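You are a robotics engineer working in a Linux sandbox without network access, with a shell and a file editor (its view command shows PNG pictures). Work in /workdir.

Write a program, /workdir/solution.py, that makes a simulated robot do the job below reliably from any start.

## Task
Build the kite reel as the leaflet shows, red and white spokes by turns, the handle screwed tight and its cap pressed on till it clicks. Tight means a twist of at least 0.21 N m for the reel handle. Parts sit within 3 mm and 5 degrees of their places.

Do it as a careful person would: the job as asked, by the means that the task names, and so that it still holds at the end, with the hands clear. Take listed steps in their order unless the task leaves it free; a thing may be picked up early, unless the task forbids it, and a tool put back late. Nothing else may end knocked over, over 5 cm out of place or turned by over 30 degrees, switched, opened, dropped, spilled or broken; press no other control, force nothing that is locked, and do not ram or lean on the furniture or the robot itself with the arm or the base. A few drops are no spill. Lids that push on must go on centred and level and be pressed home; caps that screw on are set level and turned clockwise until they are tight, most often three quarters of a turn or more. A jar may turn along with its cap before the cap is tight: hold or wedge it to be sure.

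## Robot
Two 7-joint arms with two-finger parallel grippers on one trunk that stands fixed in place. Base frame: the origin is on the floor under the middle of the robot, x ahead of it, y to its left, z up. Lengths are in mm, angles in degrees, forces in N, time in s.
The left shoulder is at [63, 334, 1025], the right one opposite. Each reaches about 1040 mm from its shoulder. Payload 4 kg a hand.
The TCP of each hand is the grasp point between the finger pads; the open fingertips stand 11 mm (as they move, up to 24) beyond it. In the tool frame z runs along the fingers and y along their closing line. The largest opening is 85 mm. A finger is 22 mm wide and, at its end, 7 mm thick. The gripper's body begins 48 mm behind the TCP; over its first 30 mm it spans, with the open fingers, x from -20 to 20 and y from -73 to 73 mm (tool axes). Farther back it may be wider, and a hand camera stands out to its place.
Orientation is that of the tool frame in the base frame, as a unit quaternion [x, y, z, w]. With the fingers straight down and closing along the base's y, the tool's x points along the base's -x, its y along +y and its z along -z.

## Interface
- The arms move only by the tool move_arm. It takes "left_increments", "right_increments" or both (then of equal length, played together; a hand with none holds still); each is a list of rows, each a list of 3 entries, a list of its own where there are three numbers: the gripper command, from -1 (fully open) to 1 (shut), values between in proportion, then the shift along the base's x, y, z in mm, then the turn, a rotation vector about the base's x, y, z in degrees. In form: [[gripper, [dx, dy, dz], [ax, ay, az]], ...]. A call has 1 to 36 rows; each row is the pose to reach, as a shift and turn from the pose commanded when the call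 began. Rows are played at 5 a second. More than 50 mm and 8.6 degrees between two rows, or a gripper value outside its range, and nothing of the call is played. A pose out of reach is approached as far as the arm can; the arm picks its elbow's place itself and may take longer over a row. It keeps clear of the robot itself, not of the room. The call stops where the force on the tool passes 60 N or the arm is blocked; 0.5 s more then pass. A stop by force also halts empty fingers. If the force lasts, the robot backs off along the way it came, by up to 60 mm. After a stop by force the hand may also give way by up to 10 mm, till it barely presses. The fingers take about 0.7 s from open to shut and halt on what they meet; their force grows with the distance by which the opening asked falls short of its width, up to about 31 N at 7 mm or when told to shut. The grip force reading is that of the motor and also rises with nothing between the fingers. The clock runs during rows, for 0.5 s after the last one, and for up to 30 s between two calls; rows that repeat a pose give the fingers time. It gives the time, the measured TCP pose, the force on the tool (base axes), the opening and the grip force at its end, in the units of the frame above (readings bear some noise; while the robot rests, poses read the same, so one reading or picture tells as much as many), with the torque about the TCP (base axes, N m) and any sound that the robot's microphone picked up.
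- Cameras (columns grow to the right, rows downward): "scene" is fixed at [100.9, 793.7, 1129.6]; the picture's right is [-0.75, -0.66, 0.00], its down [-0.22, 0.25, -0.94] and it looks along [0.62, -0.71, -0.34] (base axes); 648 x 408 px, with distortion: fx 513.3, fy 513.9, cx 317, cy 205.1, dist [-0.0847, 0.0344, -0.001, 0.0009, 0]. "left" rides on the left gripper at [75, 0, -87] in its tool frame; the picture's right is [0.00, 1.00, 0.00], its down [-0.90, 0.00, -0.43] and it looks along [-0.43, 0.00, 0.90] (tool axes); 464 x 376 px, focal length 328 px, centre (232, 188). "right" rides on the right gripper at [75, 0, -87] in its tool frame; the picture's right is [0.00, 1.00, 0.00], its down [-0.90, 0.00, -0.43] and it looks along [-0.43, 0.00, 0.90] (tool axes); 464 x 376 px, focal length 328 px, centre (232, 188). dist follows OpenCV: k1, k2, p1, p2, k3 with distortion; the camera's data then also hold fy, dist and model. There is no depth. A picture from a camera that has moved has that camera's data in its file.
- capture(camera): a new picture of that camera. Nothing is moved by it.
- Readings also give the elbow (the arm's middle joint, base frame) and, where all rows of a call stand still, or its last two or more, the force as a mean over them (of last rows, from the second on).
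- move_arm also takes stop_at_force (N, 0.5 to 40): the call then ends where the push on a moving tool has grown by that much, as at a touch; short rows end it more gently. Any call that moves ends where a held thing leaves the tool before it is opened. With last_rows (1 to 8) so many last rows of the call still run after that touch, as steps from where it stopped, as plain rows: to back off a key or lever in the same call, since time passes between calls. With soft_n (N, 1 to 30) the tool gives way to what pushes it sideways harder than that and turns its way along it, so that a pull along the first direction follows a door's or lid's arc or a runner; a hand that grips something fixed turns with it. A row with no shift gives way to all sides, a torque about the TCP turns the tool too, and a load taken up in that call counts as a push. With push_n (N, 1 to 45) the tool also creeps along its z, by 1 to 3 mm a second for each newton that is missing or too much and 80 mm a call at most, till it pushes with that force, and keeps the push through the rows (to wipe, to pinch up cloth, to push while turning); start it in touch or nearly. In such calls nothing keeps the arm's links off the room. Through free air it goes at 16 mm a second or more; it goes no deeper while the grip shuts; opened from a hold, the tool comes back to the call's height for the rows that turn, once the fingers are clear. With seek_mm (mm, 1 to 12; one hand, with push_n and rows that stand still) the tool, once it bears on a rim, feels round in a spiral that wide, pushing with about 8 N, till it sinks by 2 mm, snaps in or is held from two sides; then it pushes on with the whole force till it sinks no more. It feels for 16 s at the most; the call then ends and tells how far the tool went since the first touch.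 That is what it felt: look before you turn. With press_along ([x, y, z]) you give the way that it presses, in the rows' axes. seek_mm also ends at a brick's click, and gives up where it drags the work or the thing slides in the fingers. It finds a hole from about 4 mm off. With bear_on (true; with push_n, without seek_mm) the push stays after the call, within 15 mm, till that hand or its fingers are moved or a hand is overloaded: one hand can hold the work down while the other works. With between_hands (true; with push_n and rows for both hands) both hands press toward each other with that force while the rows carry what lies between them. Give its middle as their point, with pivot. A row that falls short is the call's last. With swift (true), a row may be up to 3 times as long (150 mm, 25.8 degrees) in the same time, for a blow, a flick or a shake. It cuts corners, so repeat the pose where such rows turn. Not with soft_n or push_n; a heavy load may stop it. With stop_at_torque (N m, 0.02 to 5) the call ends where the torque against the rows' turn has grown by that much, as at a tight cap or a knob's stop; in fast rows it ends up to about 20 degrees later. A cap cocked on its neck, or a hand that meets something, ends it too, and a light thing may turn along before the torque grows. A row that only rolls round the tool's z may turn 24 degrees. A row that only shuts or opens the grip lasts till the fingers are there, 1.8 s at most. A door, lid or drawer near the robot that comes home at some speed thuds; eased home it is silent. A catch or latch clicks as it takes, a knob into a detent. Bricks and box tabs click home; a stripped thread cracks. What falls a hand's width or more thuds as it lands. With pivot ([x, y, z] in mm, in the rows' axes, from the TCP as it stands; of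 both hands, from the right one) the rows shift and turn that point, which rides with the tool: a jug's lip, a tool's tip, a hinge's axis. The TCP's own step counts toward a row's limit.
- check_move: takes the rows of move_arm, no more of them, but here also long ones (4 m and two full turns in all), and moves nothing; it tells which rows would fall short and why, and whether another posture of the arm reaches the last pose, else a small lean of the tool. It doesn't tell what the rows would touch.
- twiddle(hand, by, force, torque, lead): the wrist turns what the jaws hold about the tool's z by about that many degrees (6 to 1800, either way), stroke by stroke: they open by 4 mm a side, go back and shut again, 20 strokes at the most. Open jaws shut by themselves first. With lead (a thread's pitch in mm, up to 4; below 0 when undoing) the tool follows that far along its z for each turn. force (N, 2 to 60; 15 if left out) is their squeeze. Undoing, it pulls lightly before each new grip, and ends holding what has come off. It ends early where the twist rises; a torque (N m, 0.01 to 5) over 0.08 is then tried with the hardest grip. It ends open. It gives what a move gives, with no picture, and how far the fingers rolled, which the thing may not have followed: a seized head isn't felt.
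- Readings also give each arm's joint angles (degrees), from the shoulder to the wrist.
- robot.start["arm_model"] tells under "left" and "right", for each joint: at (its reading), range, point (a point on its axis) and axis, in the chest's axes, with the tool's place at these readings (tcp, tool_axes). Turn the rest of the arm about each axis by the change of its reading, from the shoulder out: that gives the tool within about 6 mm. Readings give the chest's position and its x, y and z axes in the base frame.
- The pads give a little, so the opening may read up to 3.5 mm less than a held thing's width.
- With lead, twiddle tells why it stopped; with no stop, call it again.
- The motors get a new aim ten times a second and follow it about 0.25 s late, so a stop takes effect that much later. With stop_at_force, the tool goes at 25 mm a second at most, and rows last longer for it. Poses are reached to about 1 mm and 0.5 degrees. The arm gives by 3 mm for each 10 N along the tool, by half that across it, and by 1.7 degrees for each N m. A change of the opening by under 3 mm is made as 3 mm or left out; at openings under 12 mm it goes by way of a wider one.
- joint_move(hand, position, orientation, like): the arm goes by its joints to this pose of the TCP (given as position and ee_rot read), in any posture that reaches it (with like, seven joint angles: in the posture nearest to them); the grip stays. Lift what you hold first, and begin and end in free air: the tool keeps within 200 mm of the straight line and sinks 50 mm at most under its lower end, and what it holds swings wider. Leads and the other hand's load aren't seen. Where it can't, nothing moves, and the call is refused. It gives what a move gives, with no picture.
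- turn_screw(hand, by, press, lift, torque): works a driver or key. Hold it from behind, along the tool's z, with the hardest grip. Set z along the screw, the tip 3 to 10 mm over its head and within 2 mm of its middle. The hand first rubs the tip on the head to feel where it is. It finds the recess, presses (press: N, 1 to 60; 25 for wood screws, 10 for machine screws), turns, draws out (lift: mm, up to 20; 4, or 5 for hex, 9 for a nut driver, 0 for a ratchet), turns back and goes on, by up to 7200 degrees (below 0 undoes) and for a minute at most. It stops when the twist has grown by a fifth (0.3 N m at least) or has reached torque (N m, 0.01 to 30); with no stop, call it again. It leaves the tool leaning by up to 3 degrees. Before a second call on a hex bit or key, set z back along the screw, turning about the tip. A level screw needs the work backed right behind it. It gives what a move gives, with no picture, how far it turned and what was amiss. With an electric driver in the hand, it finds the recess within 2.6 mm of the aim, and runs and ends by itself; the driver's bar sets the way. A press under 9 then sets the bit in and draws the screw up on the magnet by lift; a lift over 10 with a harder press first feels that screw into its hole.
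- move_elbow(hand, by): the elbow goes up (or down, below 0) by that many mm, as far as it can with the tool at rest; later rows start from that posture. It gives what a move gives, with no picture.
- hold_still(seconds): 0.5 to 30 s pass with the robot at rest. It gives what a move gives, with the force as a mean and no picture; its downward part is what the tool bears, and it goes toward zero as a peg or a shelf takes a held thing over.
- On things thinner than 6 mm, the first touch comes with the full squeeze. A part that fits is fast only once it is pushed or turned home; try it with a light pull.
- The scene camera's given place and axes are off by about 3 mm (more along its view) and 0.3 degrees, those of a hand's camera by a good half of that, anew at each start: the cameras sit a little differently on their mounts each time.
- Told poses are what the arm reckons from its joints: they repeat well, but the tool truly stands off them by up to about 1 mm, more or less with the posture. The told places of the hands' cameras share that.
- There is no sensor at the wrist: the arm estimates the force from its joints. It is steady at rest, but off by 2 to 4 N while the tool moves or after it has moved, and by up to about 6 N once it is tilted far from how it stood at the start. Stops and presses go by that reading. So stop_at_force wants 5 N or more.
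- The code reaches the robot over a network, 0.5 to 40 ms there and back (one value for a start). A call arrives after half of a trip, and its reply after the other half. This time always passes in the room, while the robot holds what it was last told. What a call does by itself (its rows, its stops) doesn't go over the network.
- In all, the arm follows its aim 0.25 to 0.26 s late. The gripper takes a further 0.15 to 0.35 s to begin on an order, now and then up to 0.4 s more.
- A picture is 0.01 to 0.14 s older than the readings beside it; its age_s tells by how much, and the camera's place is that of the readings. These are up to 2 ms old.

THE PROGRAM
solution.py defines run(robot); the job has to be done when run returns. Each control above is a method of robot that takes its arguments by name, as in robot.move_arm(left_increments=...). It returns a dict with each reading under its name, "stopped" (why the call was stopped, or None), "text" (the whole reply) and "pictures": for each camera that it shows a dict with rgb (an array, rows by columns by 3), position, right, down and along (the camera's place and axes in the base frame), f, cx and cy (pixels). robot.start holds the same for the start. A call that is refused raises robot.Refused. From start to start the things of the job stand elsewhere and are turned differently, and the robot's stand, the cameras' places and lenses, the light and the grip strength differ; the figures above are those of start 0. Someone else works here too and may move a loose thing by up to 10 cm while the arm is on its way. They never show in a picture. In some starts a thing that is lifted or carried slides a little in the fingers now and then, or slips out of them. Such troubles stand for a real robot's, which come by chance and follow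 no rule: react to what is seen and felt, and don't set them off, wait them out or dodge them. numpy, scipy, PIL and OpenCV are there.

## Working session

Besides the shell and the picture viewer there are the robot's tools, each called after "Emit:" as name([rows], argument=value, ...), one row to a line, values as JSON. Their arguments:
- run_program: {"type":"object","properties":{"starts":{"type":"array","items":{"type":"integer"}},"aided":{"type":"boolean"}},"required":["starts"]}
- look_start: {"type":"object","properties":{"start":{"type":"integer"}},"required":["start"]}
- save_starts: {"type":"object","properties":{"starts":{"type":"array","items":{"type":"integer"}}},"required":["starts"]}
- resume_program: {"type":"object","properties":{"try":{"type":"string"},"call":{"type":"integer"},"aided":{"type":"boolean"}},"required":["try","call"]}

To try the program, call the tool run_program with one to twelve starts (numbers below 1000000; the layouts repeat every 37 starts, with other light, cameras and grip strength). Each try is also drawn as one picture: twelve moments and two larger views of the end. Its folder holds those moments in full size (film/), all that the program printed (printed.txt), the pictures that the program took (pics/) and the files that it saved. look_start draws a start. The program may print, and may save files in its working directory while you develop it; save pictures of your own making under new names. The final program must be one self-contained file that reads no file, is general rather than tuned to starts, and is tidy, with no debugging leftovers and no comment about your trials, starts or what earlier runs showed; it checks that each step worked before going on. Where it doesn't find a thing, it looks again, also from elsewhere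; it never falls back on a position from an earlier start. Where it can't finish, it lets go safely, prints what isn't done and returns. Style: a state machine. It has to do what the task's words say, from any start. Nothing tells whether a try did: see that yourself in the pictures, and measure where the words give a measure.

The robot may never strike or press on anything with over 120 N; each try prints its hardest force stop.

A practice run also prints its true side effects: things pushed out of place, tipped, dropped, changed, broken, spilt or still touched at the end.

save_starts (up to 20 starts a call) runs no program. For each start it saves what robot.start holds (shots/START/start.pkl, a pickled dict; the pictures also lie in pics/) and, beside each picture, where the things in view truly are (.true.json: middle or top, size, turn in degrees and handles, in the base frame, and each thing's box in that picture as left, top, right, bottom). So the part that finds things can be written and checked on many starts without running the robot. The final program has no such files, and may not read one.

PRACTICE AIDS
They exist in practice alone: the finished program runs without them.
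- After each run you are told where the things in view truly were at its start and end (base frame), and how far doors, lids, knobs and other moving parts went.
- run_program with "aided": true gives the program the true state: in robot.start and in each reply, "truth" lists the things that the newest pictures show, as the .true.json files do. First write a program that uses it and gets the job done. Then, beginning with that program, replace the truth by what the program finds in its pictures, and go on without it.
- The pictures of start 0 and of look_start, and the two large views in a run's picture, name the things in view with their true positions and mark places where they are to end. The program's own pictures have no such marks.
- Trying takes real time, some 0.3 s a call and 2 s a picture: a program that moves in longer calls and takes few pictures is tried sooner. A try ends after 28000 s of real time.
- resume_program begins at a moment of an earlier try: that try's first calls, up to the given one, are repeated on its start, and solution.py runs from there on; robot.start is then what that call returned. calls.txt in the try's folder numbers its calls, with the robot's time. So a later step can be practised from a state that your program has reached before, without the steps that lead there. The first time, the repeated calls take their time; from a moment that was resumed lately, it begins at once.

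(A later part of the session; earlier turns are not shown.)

```bash
cd /workdir && wc -l src/*.py && cat build.sh && cat src/p1.py
```

```text
  314 src/p1.py
  287 src/p2.py
  291 src/p3.py
  396 src/p4.py
  775 src/p5.py
 2063 total
cd /workdir; if [ "$1" = final ]; then cat src/p[0-9].py > solution.py; else (cat src/p[0-9].py; sed "s/@INJ@/$1/" devhook.py) > solution.py; fi; python3 -c "exec(open('solution.py').read())"
"""Builds the kite reel: hub, spokes, drilled disc, bearing, collar, handle and cap.

Every part is a turned shape that is found and measured by fitting its outline to the
pictures of the hand cameras. The left hand assembles. The right hand passes it what lies
too far off and holds the reel while the handle is tightened. Units: mm, degrees, N.
"""
import collections
import functools
import itertools
import re

import cv2
import numpy as np
from scipy.spatial.transform import Rotation

UP = np.array([0.0, 0.0, 1.0])


# ---------------------------------------------------------------- geometry

def unit(v):
    return v / np.maximum(np.linalg.norm(v, axis=-1, keepdims=True), 1e-9)


def turn(vector):
    """The rotation matrix of a rotation vector."""
    return Rotation.from_rotvec(vector, degrees=True).as_matrix()


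OVER = turn([180, 0, 0])


def turn_of(matrix):
    return Rotation.from_matrix(matrix).as_rotvec(degrees=True)


def turn_onto(a, b):
    """The least rotation that takes direction a to direction b."""
    normal = np.cross(a, b)
    if np.linalg.norm(normal) < 1e-9:
        normal = np.cross(a, [0.6, 0.8, 0.0]) * 1e-9
    return turn(unit(normal) * angle_between(a, b))


def angle_between(a, b):
    return np.degrees(np.arctan2(np.linalg.norm(np.cross(a, b)), np.dot(a, b)))


def heading(angle):
    return np.array([np.cos(np.radians(angle)), np.sin(np.radians(angle)), 0.0])


def bearing_of(v):
    return np.degrees(np.arctan2(v[1], v[0]))


def wrap(angle, period=360.0):
    return (angle + period / 2) % period - period / 2


def flat_distance(a, b):
    return float(np.hypot(a[0] - b[0], a[1] - b[1]))


class Pose:
    """A place p and axes R (as columns)."""

    def __init__(self, p, R=np.eye(3)):
        self.p, self.R = np.array(p, float), np.array(R, float)

    def __mul__(self, other):
        return Pose(self.out(other.p), self.R @ other.R)

    def inverse(self):
        return Pose(-self.p @ self.R, self.R.T)

    def out(self, points):
        return np.asarray(points, float) @ self.R.T + self.p

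    def into(self, points):
        return (points - self.p) @ self.R

    def moved(self, shift):
        return Pose(self.p + shift, self.R)

    def turned(self, rotation, about):
        return Pose(about + rotation @ (self.p - about), rotation @ self.R)

    @property
    def axis(self):
        return self.R[:, 2]


def ring(radius, height, angles):
    radius, height, angles = np.broadcast_arrays(radius, height, angles)
    return np.stack([radius * np.cos(angles), radius * np.sin(angles), height], -1)


class Shape:
    """A turned part. Its profile lists (radius, height, paint of the stretch that follows),
    out along the bottom, up the side and in over the top. grip gives the width between the
    pads, the height at which they hold, and how far that spot lies beyond the TCP."""

    GRAIN = 0.25
    BORDER = 4.0

    def __init__(self, name, profile, grip, holes=None, two_way=False):
        self.name, self.holes, self.two_way = name, holes, two_way
        self.width, self.grip_height, self.grip_depth = grip
        self.corners = np.array([row[:2] for row in profile], float)
        self.paints = [row[2] for row in profile]
        self.runs = np.roll(self.corners, -1, 0) - self.corners
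        self.normals = unit(self.runs[:, ::-1] * [1, -1])
        self.radius, self.height = self.corners.max(0)
        self.middle = UP * self.height / 2
        self.flip = Pose(UP * self.height, OVER)
        self.size = np.hypot(self.radius, self.height / 2)
        bend = (self.normals * np.roll(self.normals, 1, 0)).sum(1)
        self.creases = [bend[i] < 0.75 or paint != self.paints[i - 1]
                        for i, paint in enumerate(self.paints)]
        cells = (self.corners + [0, self.BORDER]) / self.GRAIN
        section = np.zeros((cells.max(0)[::-1] + self.BORDER / self.GRAIN).astype(int), np.uint8)
        cv2.fillPoly(section, [np.round(cells).astype(np.int32)], 1)
        self.section = cv2.erode(section, np.ones((3, 3), np.uint8)) > 0
        self.skin, self.skin_normals, self.skin_paints = self.cover(max(2.5, self.size / 14))

    def cover(self, spacing):
        """Points spread over the surface, with their normals and paints."""
        points, normals, paints = [], [], []
        for corner, run, normal, paint in zip(self.corners, self.runs, self.normals, self.paints):
            steps = int(np.ceil(np.linalg.norm(run) / spacing)) if paint not in (None, 'bore') else 0
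            for step in range(steps):
                radius, height = corner + run * (step + 0.5) / steps
                count = max(6, int(2 * np.pi * radius / spacing))
                angles = (np.arange(count) + step % 2 / 2) * 2 * np.pi / count
                points.append(ring(radius, height, angles))
                normals.append(ring(normal[0], normal[1], angles))
                paints += [paint] * count
        return np.concatenate(points), np.concatenate(normals), np.array(paints)

    def contains(self, points):
        rows = ((points[..., 2] + self.BORDER) / self.GRAIN + 0.5).astype(int)
        columns = (np.hypot(points[..., 0], points[..., 1]) / self.GRAIN + 0.5).astype(int)
        return self.section[np.clip(rows, 0, self.section.shape[0] - 1),
                            np.minimum(columns, self.section.shape[1] - 1)]

    def outline(self, eye, spacing, holes=True):
        """Points and tangents of the edges that an eye at this place could see."""
        points, tangents = [], []
        eye_radius, eye_angle = np.hypot(eye[0], eye[1]), np.arctan2(eye[1], eye[0])
        for i, ((radius, height), run) in enumerate(zip(self.corners, self.runs)):
            normal = self.normals[i]
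            if radius > 0:
                count = int(np.clip(2 * np.pi * radius / spacing, 12, 90))
                angles = np.arange(count) * 2 * np.pi / count
                outward = eye_radius * np.cos(angles - eye_angle) - radius
                before, after = (n[0] * outward + n[1] * (eye[2] - height) > 0
                                 for n in (self.normals[i - 1], normal))
                angles = angles[(before | after) if self.creases[i] else (before != after)]
                points.append(ring(radius, height, angles))
                tangents.append(ring(1.0, 0.0, angles + np.pi / 2))
            if normal[0] > 0.1:
                lean = normal[1] * (eye[2] - height) / normal[0]
                cosine = (radius - lean) / max(eye_radius, 1e-6)
                count = int(np.linalg.norm(run) / spacing + 0.5)
                if abs(cosine) < 1 and count:
                    share = (np.arange(count) + 0.5) / count
                    for angle in eye_angle + np.arccos(cosine) * np.array([-1, 1]):
                        points.append(ring(radius + run[0] * share, height + run[1] * share, angle))
                        tangents.append(np.tile(unit(ring(run[0], run[1], angle)), (count, 1)))
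        if self.holes and holes:
            radius, height = self.holes
            angles = np.arange(12) * np.pi / 6
            for hole in range(6):
                points.append(ring(radius, height, angles) + SPOKE_CIRCLE * heading(60 * hole))
                tangents.append(ring(1.0, 0.0, angles + np.pi / 2))
        return np.concatenate(points), np.concatenate(tangents)


def disc_face(height):
    return [(0, 0, 'blue'), (84.9, 0, 'blue'), (84.7, height, 'blue'), (79.3, height, 'white'),
            (75.8, height, 'blue'), (47.3, height, 'white'), (43.8, height, 'blue'),
            (39.3, height, 'red'), (35.8, height, 'blue')]


def spoke_shape(colour):
    return Shape(colour + ' spoke', [
        (0, 0, 'wood'), (4.9, 0, 'wood'), (4.9, 10.3, colour), (8.9, 10.3, colour),
        (8.9, 75.6, colour), (4.9, 75.6, 'wood'), (4.9, 84.5, 'wood'), (0, 84.5, None)],
        grip=(18, 64, 13), two_way=True)


SPOKE_CIRCLE = 62.0
SHOULDER = (8.9, 80.6)
BASE = Shape('disc with axle', [
    *disc_face(15), (4.9, 15, 'steel'), (4.9, 137, 'steel'), (0, 137, None)],
    grip=(10, 94, 5), holes=(5.5, 15))
DISC = Shape('drilled disc', [
    *disc_face(12), (21.8, 12, 'blue'), (21.8, 25.5, 'blue'), (16, 25.5, 'blue'),
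    (16, 22.6, 'blue'), (5.3, 22.6, 'bore'), (0, 22.6, None)], grip=(43, 20, 16.5), holes=(5.8, 12))
HUB = Shape('hub', [
    (0, 0, 'dark'), (5.3, 0, 'wood'), (15.6, 0, 'wood'), (15.6, 65.3, 'wood'), (5.3, 65.3, 'dark'),
    (0, 65.3, None)], grip=(32, 54, 16), two_way=True)
SPOKES = RED_SPOKE, WHITE_SPOKE = spoke_shape('red'), spoke_shape('white')
BEARING = Shape('ball bearing', [
    (5.1, 0, 'steel'), (8.2, 0, 'seal'), (12.3, 0, 'steel'), (14.6, 0, 'steel'),
    (14.6, 9, 'steel'), (12.3, 9, 'seal'), (8.2, 9, 'steel'), (5.1, 9, 'bore')],
    grip=(29, 5, 20), two_way=True)
COLLAR = Shape('brass collar', [
    (5.2, 0, 'brass'), (10.6, 0, 'brass'), (10.6, 12, 'brass'), (5.2, 12, 'bore')],
    grip=(21, 6, 20), two_way=True)
HANDLE = Shape('handle', [
    (0, 15, 'bore'), (5, 15, 'bore'), (5, 0, 'brass'), (13.3, 0, 'brass'), (13.3, 17.1, 'brown'),
    (15.5, 24.4, 'brown'), (15.9, 84.5, 'brown'), (14.5, 89.9, 'brown'), (10.1, 89.9, 'wood'),
    (10.1, 96.5, 'wood'), (8.6, 99, 'wood'), (0, 99, None)], grip=(32, 67, 12))
CAP = Shape('cap', [
    (0, 9, 'bore'), (10, 9, 'bore'), (10, 0, 'red'), (15.8, 0, 'red'), (15.9, 12.6, 'red'),
    (12, 14.5, 'red'), (7, 16.1, 'red'), (0, 17, None)], grip=(32, 6, 19.5))


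class Thing:
    """A part and what is known of where it is. Once fitted it has a seat on the reel."""

    def __init__(self, shape, pose=None):
        self.shape, self.pose = shape, pose
        self.seat = None
        self.last_seen = None
        self.views = []
        self.bad_grips = []
        self.false_finds = []

    @property
    def middle(self):
        return self.pose.out(self.shape.middle)

    @property
    def skin(self):
        return self.pose.out(self.shape.skin)

    @property
    def lean(self):
        return angle_between(self.pose.axis, UP)

    @property
    def hull(self):
        """The skin with its upper faces a little sunk, as a fingertip may come close to those."""
        return self.skin - UP * 2.2 * (self.shape.skin_normals @ self.pose.R[2] > 0.95)[:, None]

    def lose(self):
        self.last_seen, self.pose, self.seat = self.middle, None, None

    def refute(self):
        """A closer look has shown that the thing is not there."""
        self.false_finds.append(self.middle)
        self.lose()

    def distances(self, points):
        """How far the points lie outside the cylinder that encloses the thing."""
        local = self.pose.into(points) - self.shape.middle
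        beyond = np.stack([np.hypot(local[..., 0], local[..., 1]) - self.shape.radius,
                           np.abs(local[..., 2]) - self.shape.height / 2], -1)
        return np.linalg.norm(np.maximum(beyond, 0), axis=-1) + np.minimum(beyond.max(-1), 0)

    def overlaps(self, other):
        inner = self.middle + 0.7 * (self.skin - self.middle)
        return other.shape.contains(other.pose.into(inner)).mean() > 0.1


def unhidden(eye, points, things):
    """Which points are not hidden from the eye by these things."""
    steps = np.concatenate([np.geomspace(0.8, 20, 12), np.arange(25, 170, 5.0)])
    seen = np.ones(len(points), bool)
    towards = unit(eye - points)
    for thing in things:
        offset = thing.middle - points
        aside = (offset ** 2).sum(1) - (offset * towards).sum(1) ** 2
        near = seen & (aside < thing.shape.size ** 2)
        if near.any():
            rays = points[near, None] + towards[near, None] * steps[:, None]
            seen[near] = ~thing.shape.contains(thing.pose.into(rays)).any(1)
    return seen


CAMERA = np.array([75.0, 0.0, -87.0])


def tool_axes(yaw, tilt=0.0):
    """Fingers down, the camera on the side of this yaw, the fingers swung toward it by tilt."""
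    return turn([0, 0, yaw]) @ turn([0, -tilt, 0]) @ OVER


def finger_length(gap):
    return 24 - 13 * (gap / 85) ** 2.5


def hand_boxes(gap):
    """The hand as boxes (lowest and highest corner) in the tool frame, for y above 0."""
    inner, tip = gap / 2, finger_length(gap)
    return np.array([
        [[-11, inner, tip - 38], [11, inner + 7, tip]],
        [[-14, inner + 1, -50], [14, inner + 16, tip - 33]],
        [[-12, inner + 8, -60], [12, inner + 29, tip - 42]],
        [[-12, inner + 8, -78], [12, max(54, inner + 31), tip - 56]],
        [[-20, 0, -78], [20, max(64, inner + 31), -48]],
        [[-52, 0, -140], [42, 64, -78]],
        [[40, 0, -125], [102, 26, -72]],
        [[-52, 0, -330], [48, 48, -140]]], float)


def box_distances(points, boxes):
    """How far each point (tool frame) lies outside each box; below 0 inside."""
    mirrored = np.stack([points[..., 0], np.abs(points[..., 1]), points[..., 2]], -1)[..., None, :]
    beyond = np.maximum(boxes[:, 0] - mirrored, mirrored - boxes[:, 1])
    return np.linalg.norm(np.maximum(beyond, 0), axis=-1) + np.minimum(beyond.max(-1), 0)
```

```bash
cd /workdir && cat src/p2.py
```

```text
# ---------------------------------------------------------------- pictures

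def lookup(image, pixels):
    """The image's values at these (column, row) places, which come as a 2-D array."""
    pixels = pixels.astype(np.float32)
    return cv2.remap(image, pixels[..., 0], pixels[..., 1], cv2.INTER_LINEAR,
                     borderMode=cv2.BORDER_REPLICATE)


class View:
    """A picture from a hand's camera, with where the camera and the fingers stood."""

    def __init__(self, picture, side, tool, gap, mount_error):
        axes = np.array([picture[key] for key in ('right', 'down', 'along')], float).T
        self.told = Pose(picture['position'], Rotation.from_matrix(axes).as_matrix())
        self.camera = self.told * mount_error
        self.side, self.tool, self.gap = side, tool, gap
        self.focal = picture['f']
        self.centre = np.array([picture['cx'], picture['cy']]) - 0.5
        self.rgb = cv2.GaussianBlur(np.asarray(picture['rgb'], np.float32), (0, 0), 0.8)
        self.limit = np.array(self.rgb.shape[1::-1]) - 1
        light = cv2.GaussianBlur(self.rgb.mean(2), (0, 0), 3)[..., None] + 25
        self.slopes = [cv2.Sobel(self.rgb, cv2.CV_32F, dx, 1 - dx) / (8 * light) for dx in (1, 0)]

    def project(self, points, camera=None):
        local = (camera or self.camera).into(points)
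        return self.centre + self.focal * local[..., :2] / np.maximum(local[..., 2:], 1.0)

    def scale(self, point):
        """Millimetres per pixel at this point."""
        return max(self.camera.into(point)[2], 30.0) / self.focal

    def frames(self, pixels, margin=3):
        return ((pixels > margin) & (pixels < self.limit - margin)).all(-1)

    def past_fingers(self, points):
        """Which points lie in the picture and are not hidden by the fingers."""
        seen = self.frames(self.project(points))
        start, run = self.tool.into(points), (self.camera.p - points) @ self.tool.R
        for (low, high), side in itertools.product(hand_boxes(self.gap)[:5], (1, -1)):
            mirror = np.array([1, side, 1])
            ends = (np.array([low, high])[:, None] - start * mirror) / (run * mirror + 1e-9)
            seen &= np.maximum(ends.min(0).max(1), 0.0) > np.minimum(ends.max(0).min(1), 1.0)
        return seen

    def sees(self, points, things):
        seen = self.past_fingers(points)
        seen[seen] = unhidden(self.camera.p, points[seen], things)
        return seen

    def outline(self, thing, others=(), spacing=4.0, holes=True, whole=False):
        """The thing's visible edges (whole: all that it does not hide itself): points in its
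        own frame, and normals in the picture."""
        points, tangents = thing.shape.outline(
            thing.pose.into(self.camera.p), spacing * self.scale(thing.middle), holes)
        screens = [thing] + [other for other in others if other is not thing]
        placed = thing.pose.out(points)
        seen = unhidden(self.camera.p, placed, screens) if whole else self.sees(placed, screens)
        points, tangents = points[seen], tangents[seen]
        along = unit(self.project(thing.pose.out(points + 0.1 * tangents))
                     - self.project(thing.pose.out(points)))
        return points, along[:, ::-1] * [1, -1]

    def edge_peaks(self, pixels, normals, reach):
        """Offsets along each normal, and the strength of the edge that peaks at each."""
        steps = np.arange(-reach - 0.5, reach + 0.6, 0.5)
        track = pixels[:, None] + steps[:, None] * normals[:, None]
        by_column, by_row = (lookup(slope, track) for slope in self.slopes)
        nx, ny = normals[:, 0, None, None], normals[:, 1, None, None]
        across = np.linalg.norm(by_column * nx + by_row * ny, axis=-1)
        along = np.linalg.norm(by_column * ny - by_row * nx, axis=-1)
        smooth = cv2.GaussianBlur(across, (5, 1), 1.0)
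        before, here, after = smooth[:, :-2], smooth[:, 1:-1], smooth[:, 2:]
        peak = (here > before) & (here >= after)
        offsets = steps[1:-1] + peak * 0.25 * (after - before) / np.maximum(
            2 * here - before - after, 1e-9)
        return offsets, peak * edge_strength(across, along)[:, 1:-1]

    def open_pixels(self):
        """Which pixels show something other than the fingers."""
        columns, rows = np.meshgrid(np.arange(self.limit[0] + 1), np.arange(self.limit[1] + 1))
        rays = (np.stack([columns, rows], -1)[::2, ::2] - self.centre) / self.focal
        far = self.camera.out(300 * np.dstack([rays, np.ones(rays.shape[:2])]))
        seen = self.past_fingers(far.reshape(-1, 3)).reshape(rays.shape[:2])
        return seen[rows // 2, columns // 2]

    def edge_maps(self, slack):
        """For each of eight directions, the strongest edge within slack pixels of each pixel."""
        maps = []
        for angle in np.arange(8) * np.pi / 8:
            across, along = (np.linalg.norm(self.slopes[0] * np.cos(a) + self.slopes[1] * np.sin(a),
                                            axis=-1) for a in (angle, angle + np.pi / 2))
            maps.append(self.widen(edge_strength(across, along), slack, 0.3))
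        return np.array(maps)

    def widen(self, image, slack, unseen):
        image = cv2.dilate(image.astype(np.float32), np.ones((2 * slack + 1,) * 2, np.uint8))
        return np.where(self.open_pixels, image, np.float32(unseen))

    def cells(self, points):
        """Row and column of the pixel nearest to each point."""
        pixels = np.clip(self.project(points) + 0.5, 0, self.limit).astype(int)
        return pixels[..., 1], pixels[..., 0]


def likeness(rgb, paint):
    """From 0 to 1: how well these colours go with the paint."""
    def above(value, low, high):
        return np.clip((value - low) / (high - low), 0, 1)

    logs = np.log(rgb + 8)
    red, yellow, light = logs[..., 0] - logs[..., 1], logs[..., 1] - logs[..., 2], rgb.mean(-1)
    grey = above(np.abs(red), 0.35, 0.15) * above(np.abs(yellow), 0.42, 0.25)
    warm = above(red, -0.05, 0.05) * above(yellow, 0.1, 0.25)
    if paint == 'blue':
        return above(yellow, 0.0, -0.15)
    if paint == 'red':
        return above(red - np.maximum(yellow, 0), 0.05, 0.3) * above(red, 0.25, 0.4)
    if paint == 'white':
        return np.maximum(grey, 0.4 * warm) * above(light, 15, 40)
    if paint == 'steel':
        return np.maximum(grey, 0.3)
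    if paint == 'seal':
        return grey * above(light, 190, 150)
    if paint == 'dark':
        return above(light, 110, 60)
    if paint == 'brass':
        return np.maximum.reduce([warm * above(yellow - red, 0.4, 0.7), above(light, 185, 210),
                                  warm * (0.3 + 0.4 * above(light, 45, 25))])
    if paint == 'brown':
        return above(red, 0.3, 0.48) * above(red - yellow, 0.5, 0.25) * above(light, 140, 105)
    return warm * above(red - yellow, 0.4, 0.1) * above(light, 12, 30)


def edge_strength(across, along):
    """From 0 to 1: how surely these slopes across and along a line show an edge on it."""
    slope = np.maximum(across - 1.5 * along, 0) ** 2
    return slope / (slope + 0.04 ** 2)


def fit_edges(views, things, others, place, spread, reach=4.0, holes=True):
    """The parameters x that lay the things' outlines on the edges in the views. place(x, view)
    gives the things' motion and the camera's pose; spread is how far x may stray from 0."""
    spread = np.asarray(spread, float)
    x = np.zeros(len(spread))
    for width in (reach / 2, max(reach / 4, 1.0), 0.7):
        slopes, offsets, strengths = [], [], []
        for view in views:
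            motion, camera = place(x, view)
            models = [Thing(thing.shape, motion * thing.pose) for thing in things]
            outlines = [view.outline(model, [*models, *others], holes=holes) for model in models]
            points = np.concatenate([thing.pose.out(outline[0])
                                     for thing, outline in zip(things, outlines)])
            normals = np.concatenate([outline[1] for outline in outlines])
            if len(points) < 8:
                continue
            pixels = view.project(motion.out(points), camera)
            nudged = [place(x + 0.01 * step, view) for step in np.eye(len(x))]
            slopes.append(np.stack([((view.project(m.out(points), c) - pixels) * normals).sum(1)
                                    for m, c in nudged], 1) / 0.01)
            offset, strength = view.edge_peaks(pixels, normals, reach)
            offsets.append(offset)
            strengths.append(strength)
        if not slopes:
            break
        slopes, offsets, strengths = map(np.concatenate, (slopes, offsets, strengths))
        step = np.zeros(len(x))
        for _ in range(8):
            misses = offsets - (slopes @ step)[:, None]
            votes = strengths * np.exp(-0.5 * (misses / width) ** 2)
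            votes /= votes.sum(1, keepdims=True) + 0.3
            weighted = slopes.T * votes.sum(1) / 2
            step = np.linalg.solve(weighted @ slopes + np.diag(spread ** -2),
                                   slopes.T @ (votes * offsets).sum(1) / 2 - x / spread ** 2)
        x += step
    return x


def nudge(x, about):
    """The motion that turns by x[3:] about a point and shifts by x[:3]."""
    return Pose([0, 0, 0]).turned(turn(x[3:6]), about).moved(x[:3])


def fit_motion(views, things, others, spread, reach=4.0, holes=True):
    """The small motion of the things, all together, that fits the views best."""
    def place(x, view):
        return nudge(x, things[0].middle), view.camera

    return nudge(fit_edges(views, things, others, place, spread, reach, holes), things[0].middle)


def fit_pose(views, thing, others, spread, reach=4.0, holes=True):
    return fit_motion(views, [thing], others, spread, reach, holes) * thing.pose


def judge(views, thing, others):
    """From 0 to 1: how well the views bear out that the thing is where it is said to be."""
    shape = thing.shape
    edges, cores, colours = [np.zeros(12)], [np.zeros(4)], {}
    for view in views:
        points, normals = view.outline(thing, others, holes=False)
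        if len(points) == 0:
            continue
        edges.append(view.edge_peaks(view.project(thing.pose.out(points)), normals, 1.5)[1].max(1))
        cores.append(edges[-1][np.hypot(points[:, 0], points[:, 1]) < 25])
        towards = unit(thing.pose.into(view.camera.p) - shape.skin)
        seen = (shape.skin_normals * towards).sum(1) > 0.35
        seen[seen] = view.sees(thing.skin[seen], [thing, *others])
        for paint in set(shape.skin_paints[seen]):
            cells = view.cells(thing.skin[seen & (shape.skin_paints == paint)])
            colours.setdefault(paint, []).extend(likeness(view.rgb[cells], paint))
    if not colours:
        return 0.0
    colour = np.average([np.log(np.mean(c) + 0.1) for c in colours.values()],
                        weights=[min(len(c), 30) for c in colours.values()])
    edge = 0.7 * np.concatenate(edges).mean() + 0.3 * np.concatenate(cores).mean()
    return float(edge * np.exp(colour))


def sweep(view, shape, attitudes, step, level, middle=None, radius=np.inf):
    """Scores and poses of the places in the view that look most like the shape resting on this
    level in one of these attitudes."""
    middle = view.camera.p if middle is None else middle
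    span = np.arange(-min(radius, 330), min(radius, 330), step)
    grid = np.stack(np.meshgrid(middle[0] + span, middle[1] + span, [level]), -1).reshape(-1, 3)
    grid = grid[view.open_pixels[view.cells(grid + UP * 10)]
                | view.open_pixels[view.cells(grid + UP * shape.height)]]
    if len(grid) == 0:
        return []
    slack = max(1, int(0.5 * step / view.scale(grid.mean(0)) + 0.3))
    edge_maps = view.edge_maps(slack)
    paint_maps = {paint: view.widen(likeness(view.rgb, paint), slack, 0.45)
                  for paint in set(shape.skin_paints)}
    found = []
    for attitude in attitudes:
        rest = resting_pose(shape, attitude, np.zeros(3))
        skin = rest.out(shape.skin)
        upper = (shape.skin_normals @ attitude[2] > 0.7) & (skin[:, 2] > 3)
        places, colour = grid, np.ones(len(grid))
        for paint in sorted(set(shape.skin_paints[upper])):
            points = skin[upper & (shape.skin_paints == paint)]
            points = points[np.linspace(0, len(points) - 1, 7).astype(int)]
            match = paint_maps[paint][view.cells(places[:, None] + points)].mean(1)
            keep = match > 0.48
            places, colour = places[keep], (colour * match)[keep]
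        tiles = np.floor(places[:, :2] / 70) @ [1, 1000]
        for tile in np.unique(tiles):
            inside = places[tiles == tile]
            model = Thing(shape, rest.moved(inside.mean(0)))
            points, normals = view.outline(model, spacing=5.0, holes=False, whole=True)
            directions = np.round(np.arctan2(normals[:, 1], normals[:, 0]) * 8 / np.pi).astype(int)
            cells = view.cells(inside[:, None] + rest.out(points))
            scores = edge_maps[(directions % 8, *cells)].mean(1) * colour[tiles == tile] ** 0.5
            for _ in range(2):
                best = inside[scores.argmax()]
                found.append((scores.max(), rest.moved(best)))
                scores = scores * (np.linalg.norm(inside - best, axis=1) > 20)
    return found


def resting_pose(shape, attitude, spot):
    """The shape in this attitude with its middle above the spot and its lowest point at it."""
    upright = attitude[2, 2]
    lowest = (shape.corners[:, 1] * upright
              - shape.corners[:, 0] * np.sqrt(max(1 - upright ** 2, 0))).min()
    return Pose(spot - attitude @ shape.middle * [1, 1, 0] - UP * lowest, attitude)


def fit_spin(views, disc, others, filled=()):
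    """The disc's pose, turned so that its holes, and the spokes in the filled ones, lie on
    those in the views. Of turns that fit equally well it takes the least."""
    radii, heights = np.array([SHOULDER if hole in filled else disc.shape.holes
                               for hole in range(6)]).T
    spins = np.arange(-30, 30, 1.0)
    centres = ring(SPOKE_CIRCLE, heights, np.radians(spins[:, None] + np.arange(0, 360, 60)))
    points = disc.pose.out(centres[:, :, None] + ring(radii[:, None], 0.0, np.arange(10) * np.pi / 5))
    scores = -0.01 * np.minimum(np.abs(spins), 3)
    for view in views:
        pixels = view.project(points)
        normals = unit(pixels - view.project(disc.pose.out(centres))[:, :, None])
        strengths = view.edge_peaks(pixels.reshape(-1, 2), normals.reshape(-1, 2), 1.5)[1].max(1)
        strengths[~view.sees(points.reshape(-1, 3), others)] = 0.15
        scores += strengths.reshape(len(spins), -1).mean(1)
    return disc.pose * Pose([0, 0, 0], turn([0, 0, spins[scores.argmax()]]))
```

```bash
cd /workdir && cat src/p3.py
```

```text
# ---------------------------------------------------------------- what is where

class Fault(Exception):
    """A step went wrong in a way that another try may mend. A grave fault uses up several tries."""

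    def __init__(self, what, gravity=1):
        super().__init__(what)
        self.gravity = gravity


def level_attitude(R):
    """The attitude nearest to R that has its axis straight up or straight down."""
    return turn_onto(R[:, 2], UP * np.sign(R[2, 2])) @ R


def lying_attitude(yaw):
    return turn([0, 0, yaw]) @ turn([0, 90, 0])


class Bench:
    """The parts, and the board and the table that they lie on."""

    SURE = 0.42
    LIKELY = 0.3
    BOARD_HALF = np.array([170, 430])
    BOARD_THICKNESS = 9.0
    RACK_MIDDLE, RACK_HALF, RACK_HEIGHT = np.array([-35, 255]), np.array([16, 137]), 10.0

    def __init__(self):
        shapes = [BASE, DISC, *[RED_SPOKE] * 3, *[WHITE_SPOKE] * 3,
                  BEARING, CAP, HANDLE, HUB, COLLAR]
        self.things = [Thing(shape) for shape in shapes]
        self.base, self.disc = self.things[:2]
        self.board_top = 744.0
        self.board = None

    def one(self, shape):
        return next(thing for thing in self.things if thing.shape is shape)

    def known(self, *but):
        return [thing for thing in self.things if thing.pose is not None and thing not in but]

    def fitted(self):
        return [thing for thing in self.things if thing.seat is not None]

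    def obstacles(self, *but):
        """Points on all known parts but these, and on the rack's edge."""
        return np.concatenate([thing.hull for thing in self.known(*but)] + [self.rack_edge])

    @property
    def rack_edge(self):
        along = np.linspace(-1, 1, 60)
        outline = [(side, step) for side in (-1, 1) for step in along]
        outline += [(step, side) for side in (-1, 1) for step in along[::6]]
        points = self.board.out(np.pad(self.RACK_MIDDLE + self.RACK_HALF * outline, ((0, 0), (0, 1))))
        return points * [1, 1, 0] + UP * (self.board_top + self.RACK_HEIGHT - 2.2)

    def set_reel(self, pose):
        self.base.pose = Pose(pose.p, turn(UP * bearing_of(pose.R[:, 0])))
        for thing in self.fitted():
            thing.pose = self.base.pose * thing.seat

    def beyond_board(self, points):
        """How far the points lie outside the board's outline; below 0 inside."""
        return (np.abs(self.board.into(points)[..., :2]) - self.BOARD_HALF).max(-1)

    def beyond_rack(self, points):
        local = self.board.into(points)[..., :2]
        return (np.abs(local - self.RACK_MIDDLE) - self.RACK_HALF).max(-1)

    def ground(self, points):
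        """The height of the table, the board or the rack under the points."""
        return (self.board_top - self.BOARD_THICKNESS * (self.beyond_board(points) > 3)
                + self.RACK_HEIGHT * (self.beyond_rack(points) < 0))

    def place_board(self):
        """Takes the board's place from the spokes in its rack, and its height from the base."""
        spokes = np.array([thing.pose.p for thing in self.known()
                           if thing.shape in SPOKES and thing.lean < 15])
        if len(spokes) < 3 or self.base.pose is None:
            raise Fault('the rack of spokes or the disc with the axle was not found')
        slope = np.polyfit(spokes[:, 1], spokes[:, 0], 1)[0]
        ends = spokes[[spokes[:, 1].argmin(), spokes[:, 1].argmax()]]
        rack = Pose(ends.mean(0), turn([0, 0, -np.degrees(np.arctan(slope))]))
        self.board = rack * Pose([*-self.RACK_MIDDLE, 0])
        if abs(self.base.pose.p[2] - self.board_top) > 7:
            self.board_top = self.base.pose.p[2]

    def shelves(self, thing):
        """(height, middle, radius) of the discs' faces and the rack, where a thing may land."""
        if self.board is None:
            return []
        discs = [disc for disc in self.known(thing) if disc.shape.holes and disc.lean < 3]
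        return [(self.board_top + self.RACK_HEIGHT, self.board.out([*self.RACK_MIDDLE, 0]), 140.0),
                *((disc.pose.p[2] + disc.shape.holes[1], disc.middle, DISC.radius) for disc in discs)]

    def settle(self, thing):
        """Sets a thing that rests level, or nearly so, exactly on what bears it."""
        shape, pose = thing.shape, thing.pose
        levels = [self.board_top - self.BOARD_THICKNESS, self.board_top]
        beyond = self.beyond_board(thing.middle)
        if abs(beyond) > shape.radius + 4 or shape.holes:
            levels = [levels[int(beyond < 0)]]
        if not shape.holes:
            levels += [level for level, middle, radius in self.shelves(thing)
                       if flat_distance(thing.middle, middle) < radius
                       and (radius == DISC.radius or self.beyond_rack(thing.middle) < 0)]
        if abs(thing.lean - 90) < 5:
            attitude = turn_onto(pose.axis, pose.axis * [1, 1, 0]) @ pose.R
        elif min(thing.lean, 180 - thing.lean) < (5 if shape.size > 30 else 15):
            attitude = level_attitude(pose.R)
        else:
            return
        rests = [resting_pose(shape, attitude, np.array([*thing.middle[:2], level]))
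                 for level in levels]
        misses = [abs(rest.out(shape.middle)[2] - thing.middle[2]) for rest in rests]
        if min(misses) < 6:
            thing.pose = rests[int(np.argmin(misses))]

    def could_rest(self, model, thing):
        """Whether the thing could stay like the model: clear of the others, over the table, and
        either level or leaning on something."""
        if any(model.overlaps(other) for other in self.known(thing)):
            return False
        if self.board is None:
            return True
        size = model.shape.size
        return self.board.into(model.middle)[0] > -self.BOARD_HALF[0] - 45 and (
            size < 30 or abs(wrap(model.lean, 90)) < 12 or abs(self.beyond_board(model.middle)) < size
            or model.distances(self.obstacles(thing)).min() < 6)

    def refine(self, thing, pose, views, first):
        """The score and pose of the best fit to the views, starting from a pose seen in one."""
        shape, others = thing.shape, self.known(thing)
        model = Thing(shape, pose)
        lying = abs(model.lean - 90) < 45
        lean = 8.0 if 4 < model.lean < 176 else 0.3 if shape.holes else 2.0
        model.pose = fit_pose([first], model, others, [4, 4, 1, lean, lean, lean], 5, False)
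        ray = unit(first.camera.p - model.middle)
        starts = [(model.pose.moved(ray * rise / ray[2]), lean) for rise in (3, -6)]
        if self.board is not None and abs(self.beyond_board(model.middle)) < shape.size + 5:
            local = self.board.into(model.middle)[:2]
            side = int((np.abs(local) - self.BOARD_HALF).argmax())
            edge = np.cross(UP, self.board.R[:, side] * np.sign(local[side]))
            if not shape.holes and (lying or shape.height < 30):
                slope = turn(edge * (12 if lying else 22))
                starts.append((model.pose.turned(slope, model.middle), 6.0))
        if shape is CAP:
            starts += [(start * shape.flip, lean) for start, lean in starts]
        fits = []
        for model.pose, lean in starts:
            model.pose = fit_pose(views, model, others, [4, 4, 3, lean, lean, lean], 5, False)
            if self.could_rest(model, thing):
                doubts = sum(flat_distance(model.middle, false) < 15 for false in thing.false_finds)
                fits.append((judge(views, model, others) - 0.2 * doubts, model.pose))
        return max(fits, key=lambda fit: fit[0], default=(0.0, pose))

    def attitudes(self, shape, kind):
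        """The attitudes of a part that rests as usual, has fallen over, or leans on something."""
        if kind == 'leaning':
            leans = (10, 25, 45) if shape.holes else (20, 45, 70)
            return [turn([0, 0, yaw]) @ turn([0, lean, 0]) for lean in leans
                    for yaw in range(0, 360, 15 if shape.size * lean > 1000 else 30)]
        if (kind == 'usual') != (shape is HANDLE):
            return [np.eye(3)]
        if shape.holes:
            return []
        period, step = 180 if shape.two_way else 360, 7.5 if shape.height > 30 else 15
        return [lying_attitude(yaw) for yaw in np.arange(0, period, step)]

    def find(self, things, views, kind='usual'):
        """Looks for these things, all of one shape, in the views and notes those it finds."""
        shape = things[0].shape
        attitudes = self.attitudes(shape, kind)
        step = 4.0 if len(attitudes) > 1 else 2.0
        places = [(self.board_top - 3, None, np.inf)]
        if shape is not BASE:
            places += [shelf for shelf in self.shelves(things[0]) if shelf[2] == DISC.radius]
        hits = sorted(((score, pose, view) for view in views for place in places
                       for score, pose in sweep(view, shape, attitudes, step, *place)),
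                      key=lambda hit: -hit[0])
        tried, fits = [], []
        for _, pose, view in hits:
            model = Thing(shape, pose)
            if any(model.overlaps(other) for other in self.known(*things) + tried):
                continue
            tried.append(model)
            same_hand = [other for other in views if other.side == view.side]
            fits.append((*self.refine(things[0], pose, same_hand, view), same_hand))
            if len(tried) > len(things) + 3:
                break
        missing = list(things)
        for score, pose, same_hand in sorted(fits, key=lambda fit: -fit[0]):
            model = Thing(shape, pose)
            taken = any(model.overlaps(thing) for thing in things if thing not in missing)
            if missing and score > self.SURE and not taken:
                thing = missing.pop(0)
                thing.pose, thing.views = pose, same_hand
                if shape.holes:
                    thing.pose = fit_spin(same_hand, thing, self.known(thing))
                if self.board is not None:
                    self.settle(thing)
        return not missing

    def find_discs(self, views, kind='usual'):
        """The two discs look alike: each is the one whose middle fits it better."""
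        for thing, rival in ((self.base, DISC), (self.disc, BASE)):
            if thing.pose is None and self.find([thing], views, kind):
                swapped = thing.pose * Pose(UP * (thing.shape.holes[1] - rival.holes[1]))
                if judge(thing.views, Thing(rival, swapped), []) > judge(thing.views, thing, []):
                    thing.pose = None

    def follow(self, thing, view, reach=8.0):
        """Updates a loose thing from a new view; tells whether it is about where it was."""
        others = self.known(thing)
        if view.sees(thing.skin, others).mean() < 0.2:
            return True
        model = Thing(thing.shape, thing.pose)
        level = min(model.lean, 180 - model.lean) < 1
        lean, spin = (0.1, 1.0) if level else (2.0, 8.0)
        for span in (reach, 3.0):
            model.pose = fit_pose([view], model, others, [5, 5, 0.3, lean, lean, spin], span)
        if judge([view], model, others) < self.LIKELY:
            return False
        stayed = flat_distance(model.middle, thing.middle) < 5
        thing.views = [old for old in thing.views if stayed and old.side == view.side][-3:] + [view]
        if not level and len(thing.views) > 1:
            model.pose = fit_pose(thing.views, model, others, [2, 2, 2, 4, 4, 4], 3.0)
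            self.settle(model)
            model.pose = fit_pose([view], model, others, [2, 2, 0.1, 0.1, 0.1, 2], 3.0)
        thing.pose = model.pose
        return True

    @property
    def deck(self):
        """The reel's upper disc."""
        return self.disc if self.disc.seat else self.base

    def shows_reel(self, view):
        """Whether enough of the upper disc should be in the view to tell the reel's place."""
        circle = ring(SPOKE_CIRCLE, self.deck.shape.holes[1] + 1, np.arange(24) * np.pi / 12)
        return view.sees(self.deck.pose.out(circle), self.known(self.deck)).mean() > 0.2

    def follow_reel(self, view, reach=8.0):
        """Updates the reel from a new view; tells whether it is about where it was."""
        before, deck = self.base.pose, self.deck
        reel = [self.base, *self.fitted()]
        loose = self.known(*reel)
        level = [0.05, 0.05]
        self.set_reel(fit_motion([view], [deck], self.known(deck), [6, 6, 0.5, *level, 0.1], reach,
                                 holes=False) * before)
        filled = [round(bearing_of(thing.seat.p) / 60) % 6 for thing in self.fitted()
                  if thing.seat.p[:2].any() and deck is self.base]
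        centred = [thing for thing in self.fitted() if thing is not deck and not thing.seat.p[:2].any()]
        if angle_between(view.camera.p - deck.middle, UP) < 58:
            spun = fit_spin([view], deck, loose + centred, filled)
            self.set_reel(spun * deck.pose.inverse() * self.base.pose)
        self.set_reel(fit_motion([view], reel, loose, [2, 2, 0.7, *level, 1.5], 3.0) * self.base.pose)
        if judge([view], deck, self.known(deck)) < self.SURE:
            self.set_reel(before)
            return False
        return True

    def search_reel(self, view, radius):
        """Looks for the reel within this radius of where it was; tells whether it was found."""
        deck, before = self.deck, self.base.pose
        hits = sweep(view, deck.shape, [np.eye(3)], 2.5, deck.pose.p[2], deck.middle, radius)
        rival = None if self.disc.seat or self.disc.pose is None else self.disc.middle
        shifts = [(pose.p - deck.pose.p) * [1, 1, 0]
                  for _, pose in sorted(hits, key=lambda hit: -hit[0])
                  if rival is None or flat_distance(pose.p, rival) > 40]
        for shift in shifts[:3]:
            self.set_reel(before.moved(shift))
            if self.follow_reel(view):
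                return True
        self.set_reel(before)
        return False

    def free_spots(self, thing, radius):
        """Places on the board, and how much room a thing of this radius has at each."""
        xs, ys = (np.arange(-half + 32, half - 31, 12.0) for half in self.BOARD_HALF)
        spots = self.board.out(np.stack(np.meshgrid(xs, ys, [0]), -1).reshape(-1, 3))
        spots[:, 2] = self.board_top
        room = self.beyond_rack(spots)
        for other in self.known(thing):
            if other.middle[2] - other.shape.size < self.board_top + 100:
                apart = np.linalg.norm(spots[:, None, :2] - other.skin[::3, :2], axis=-1)
                room = np.minimum(room, apart.min(1))
        return spots, room - radius
```

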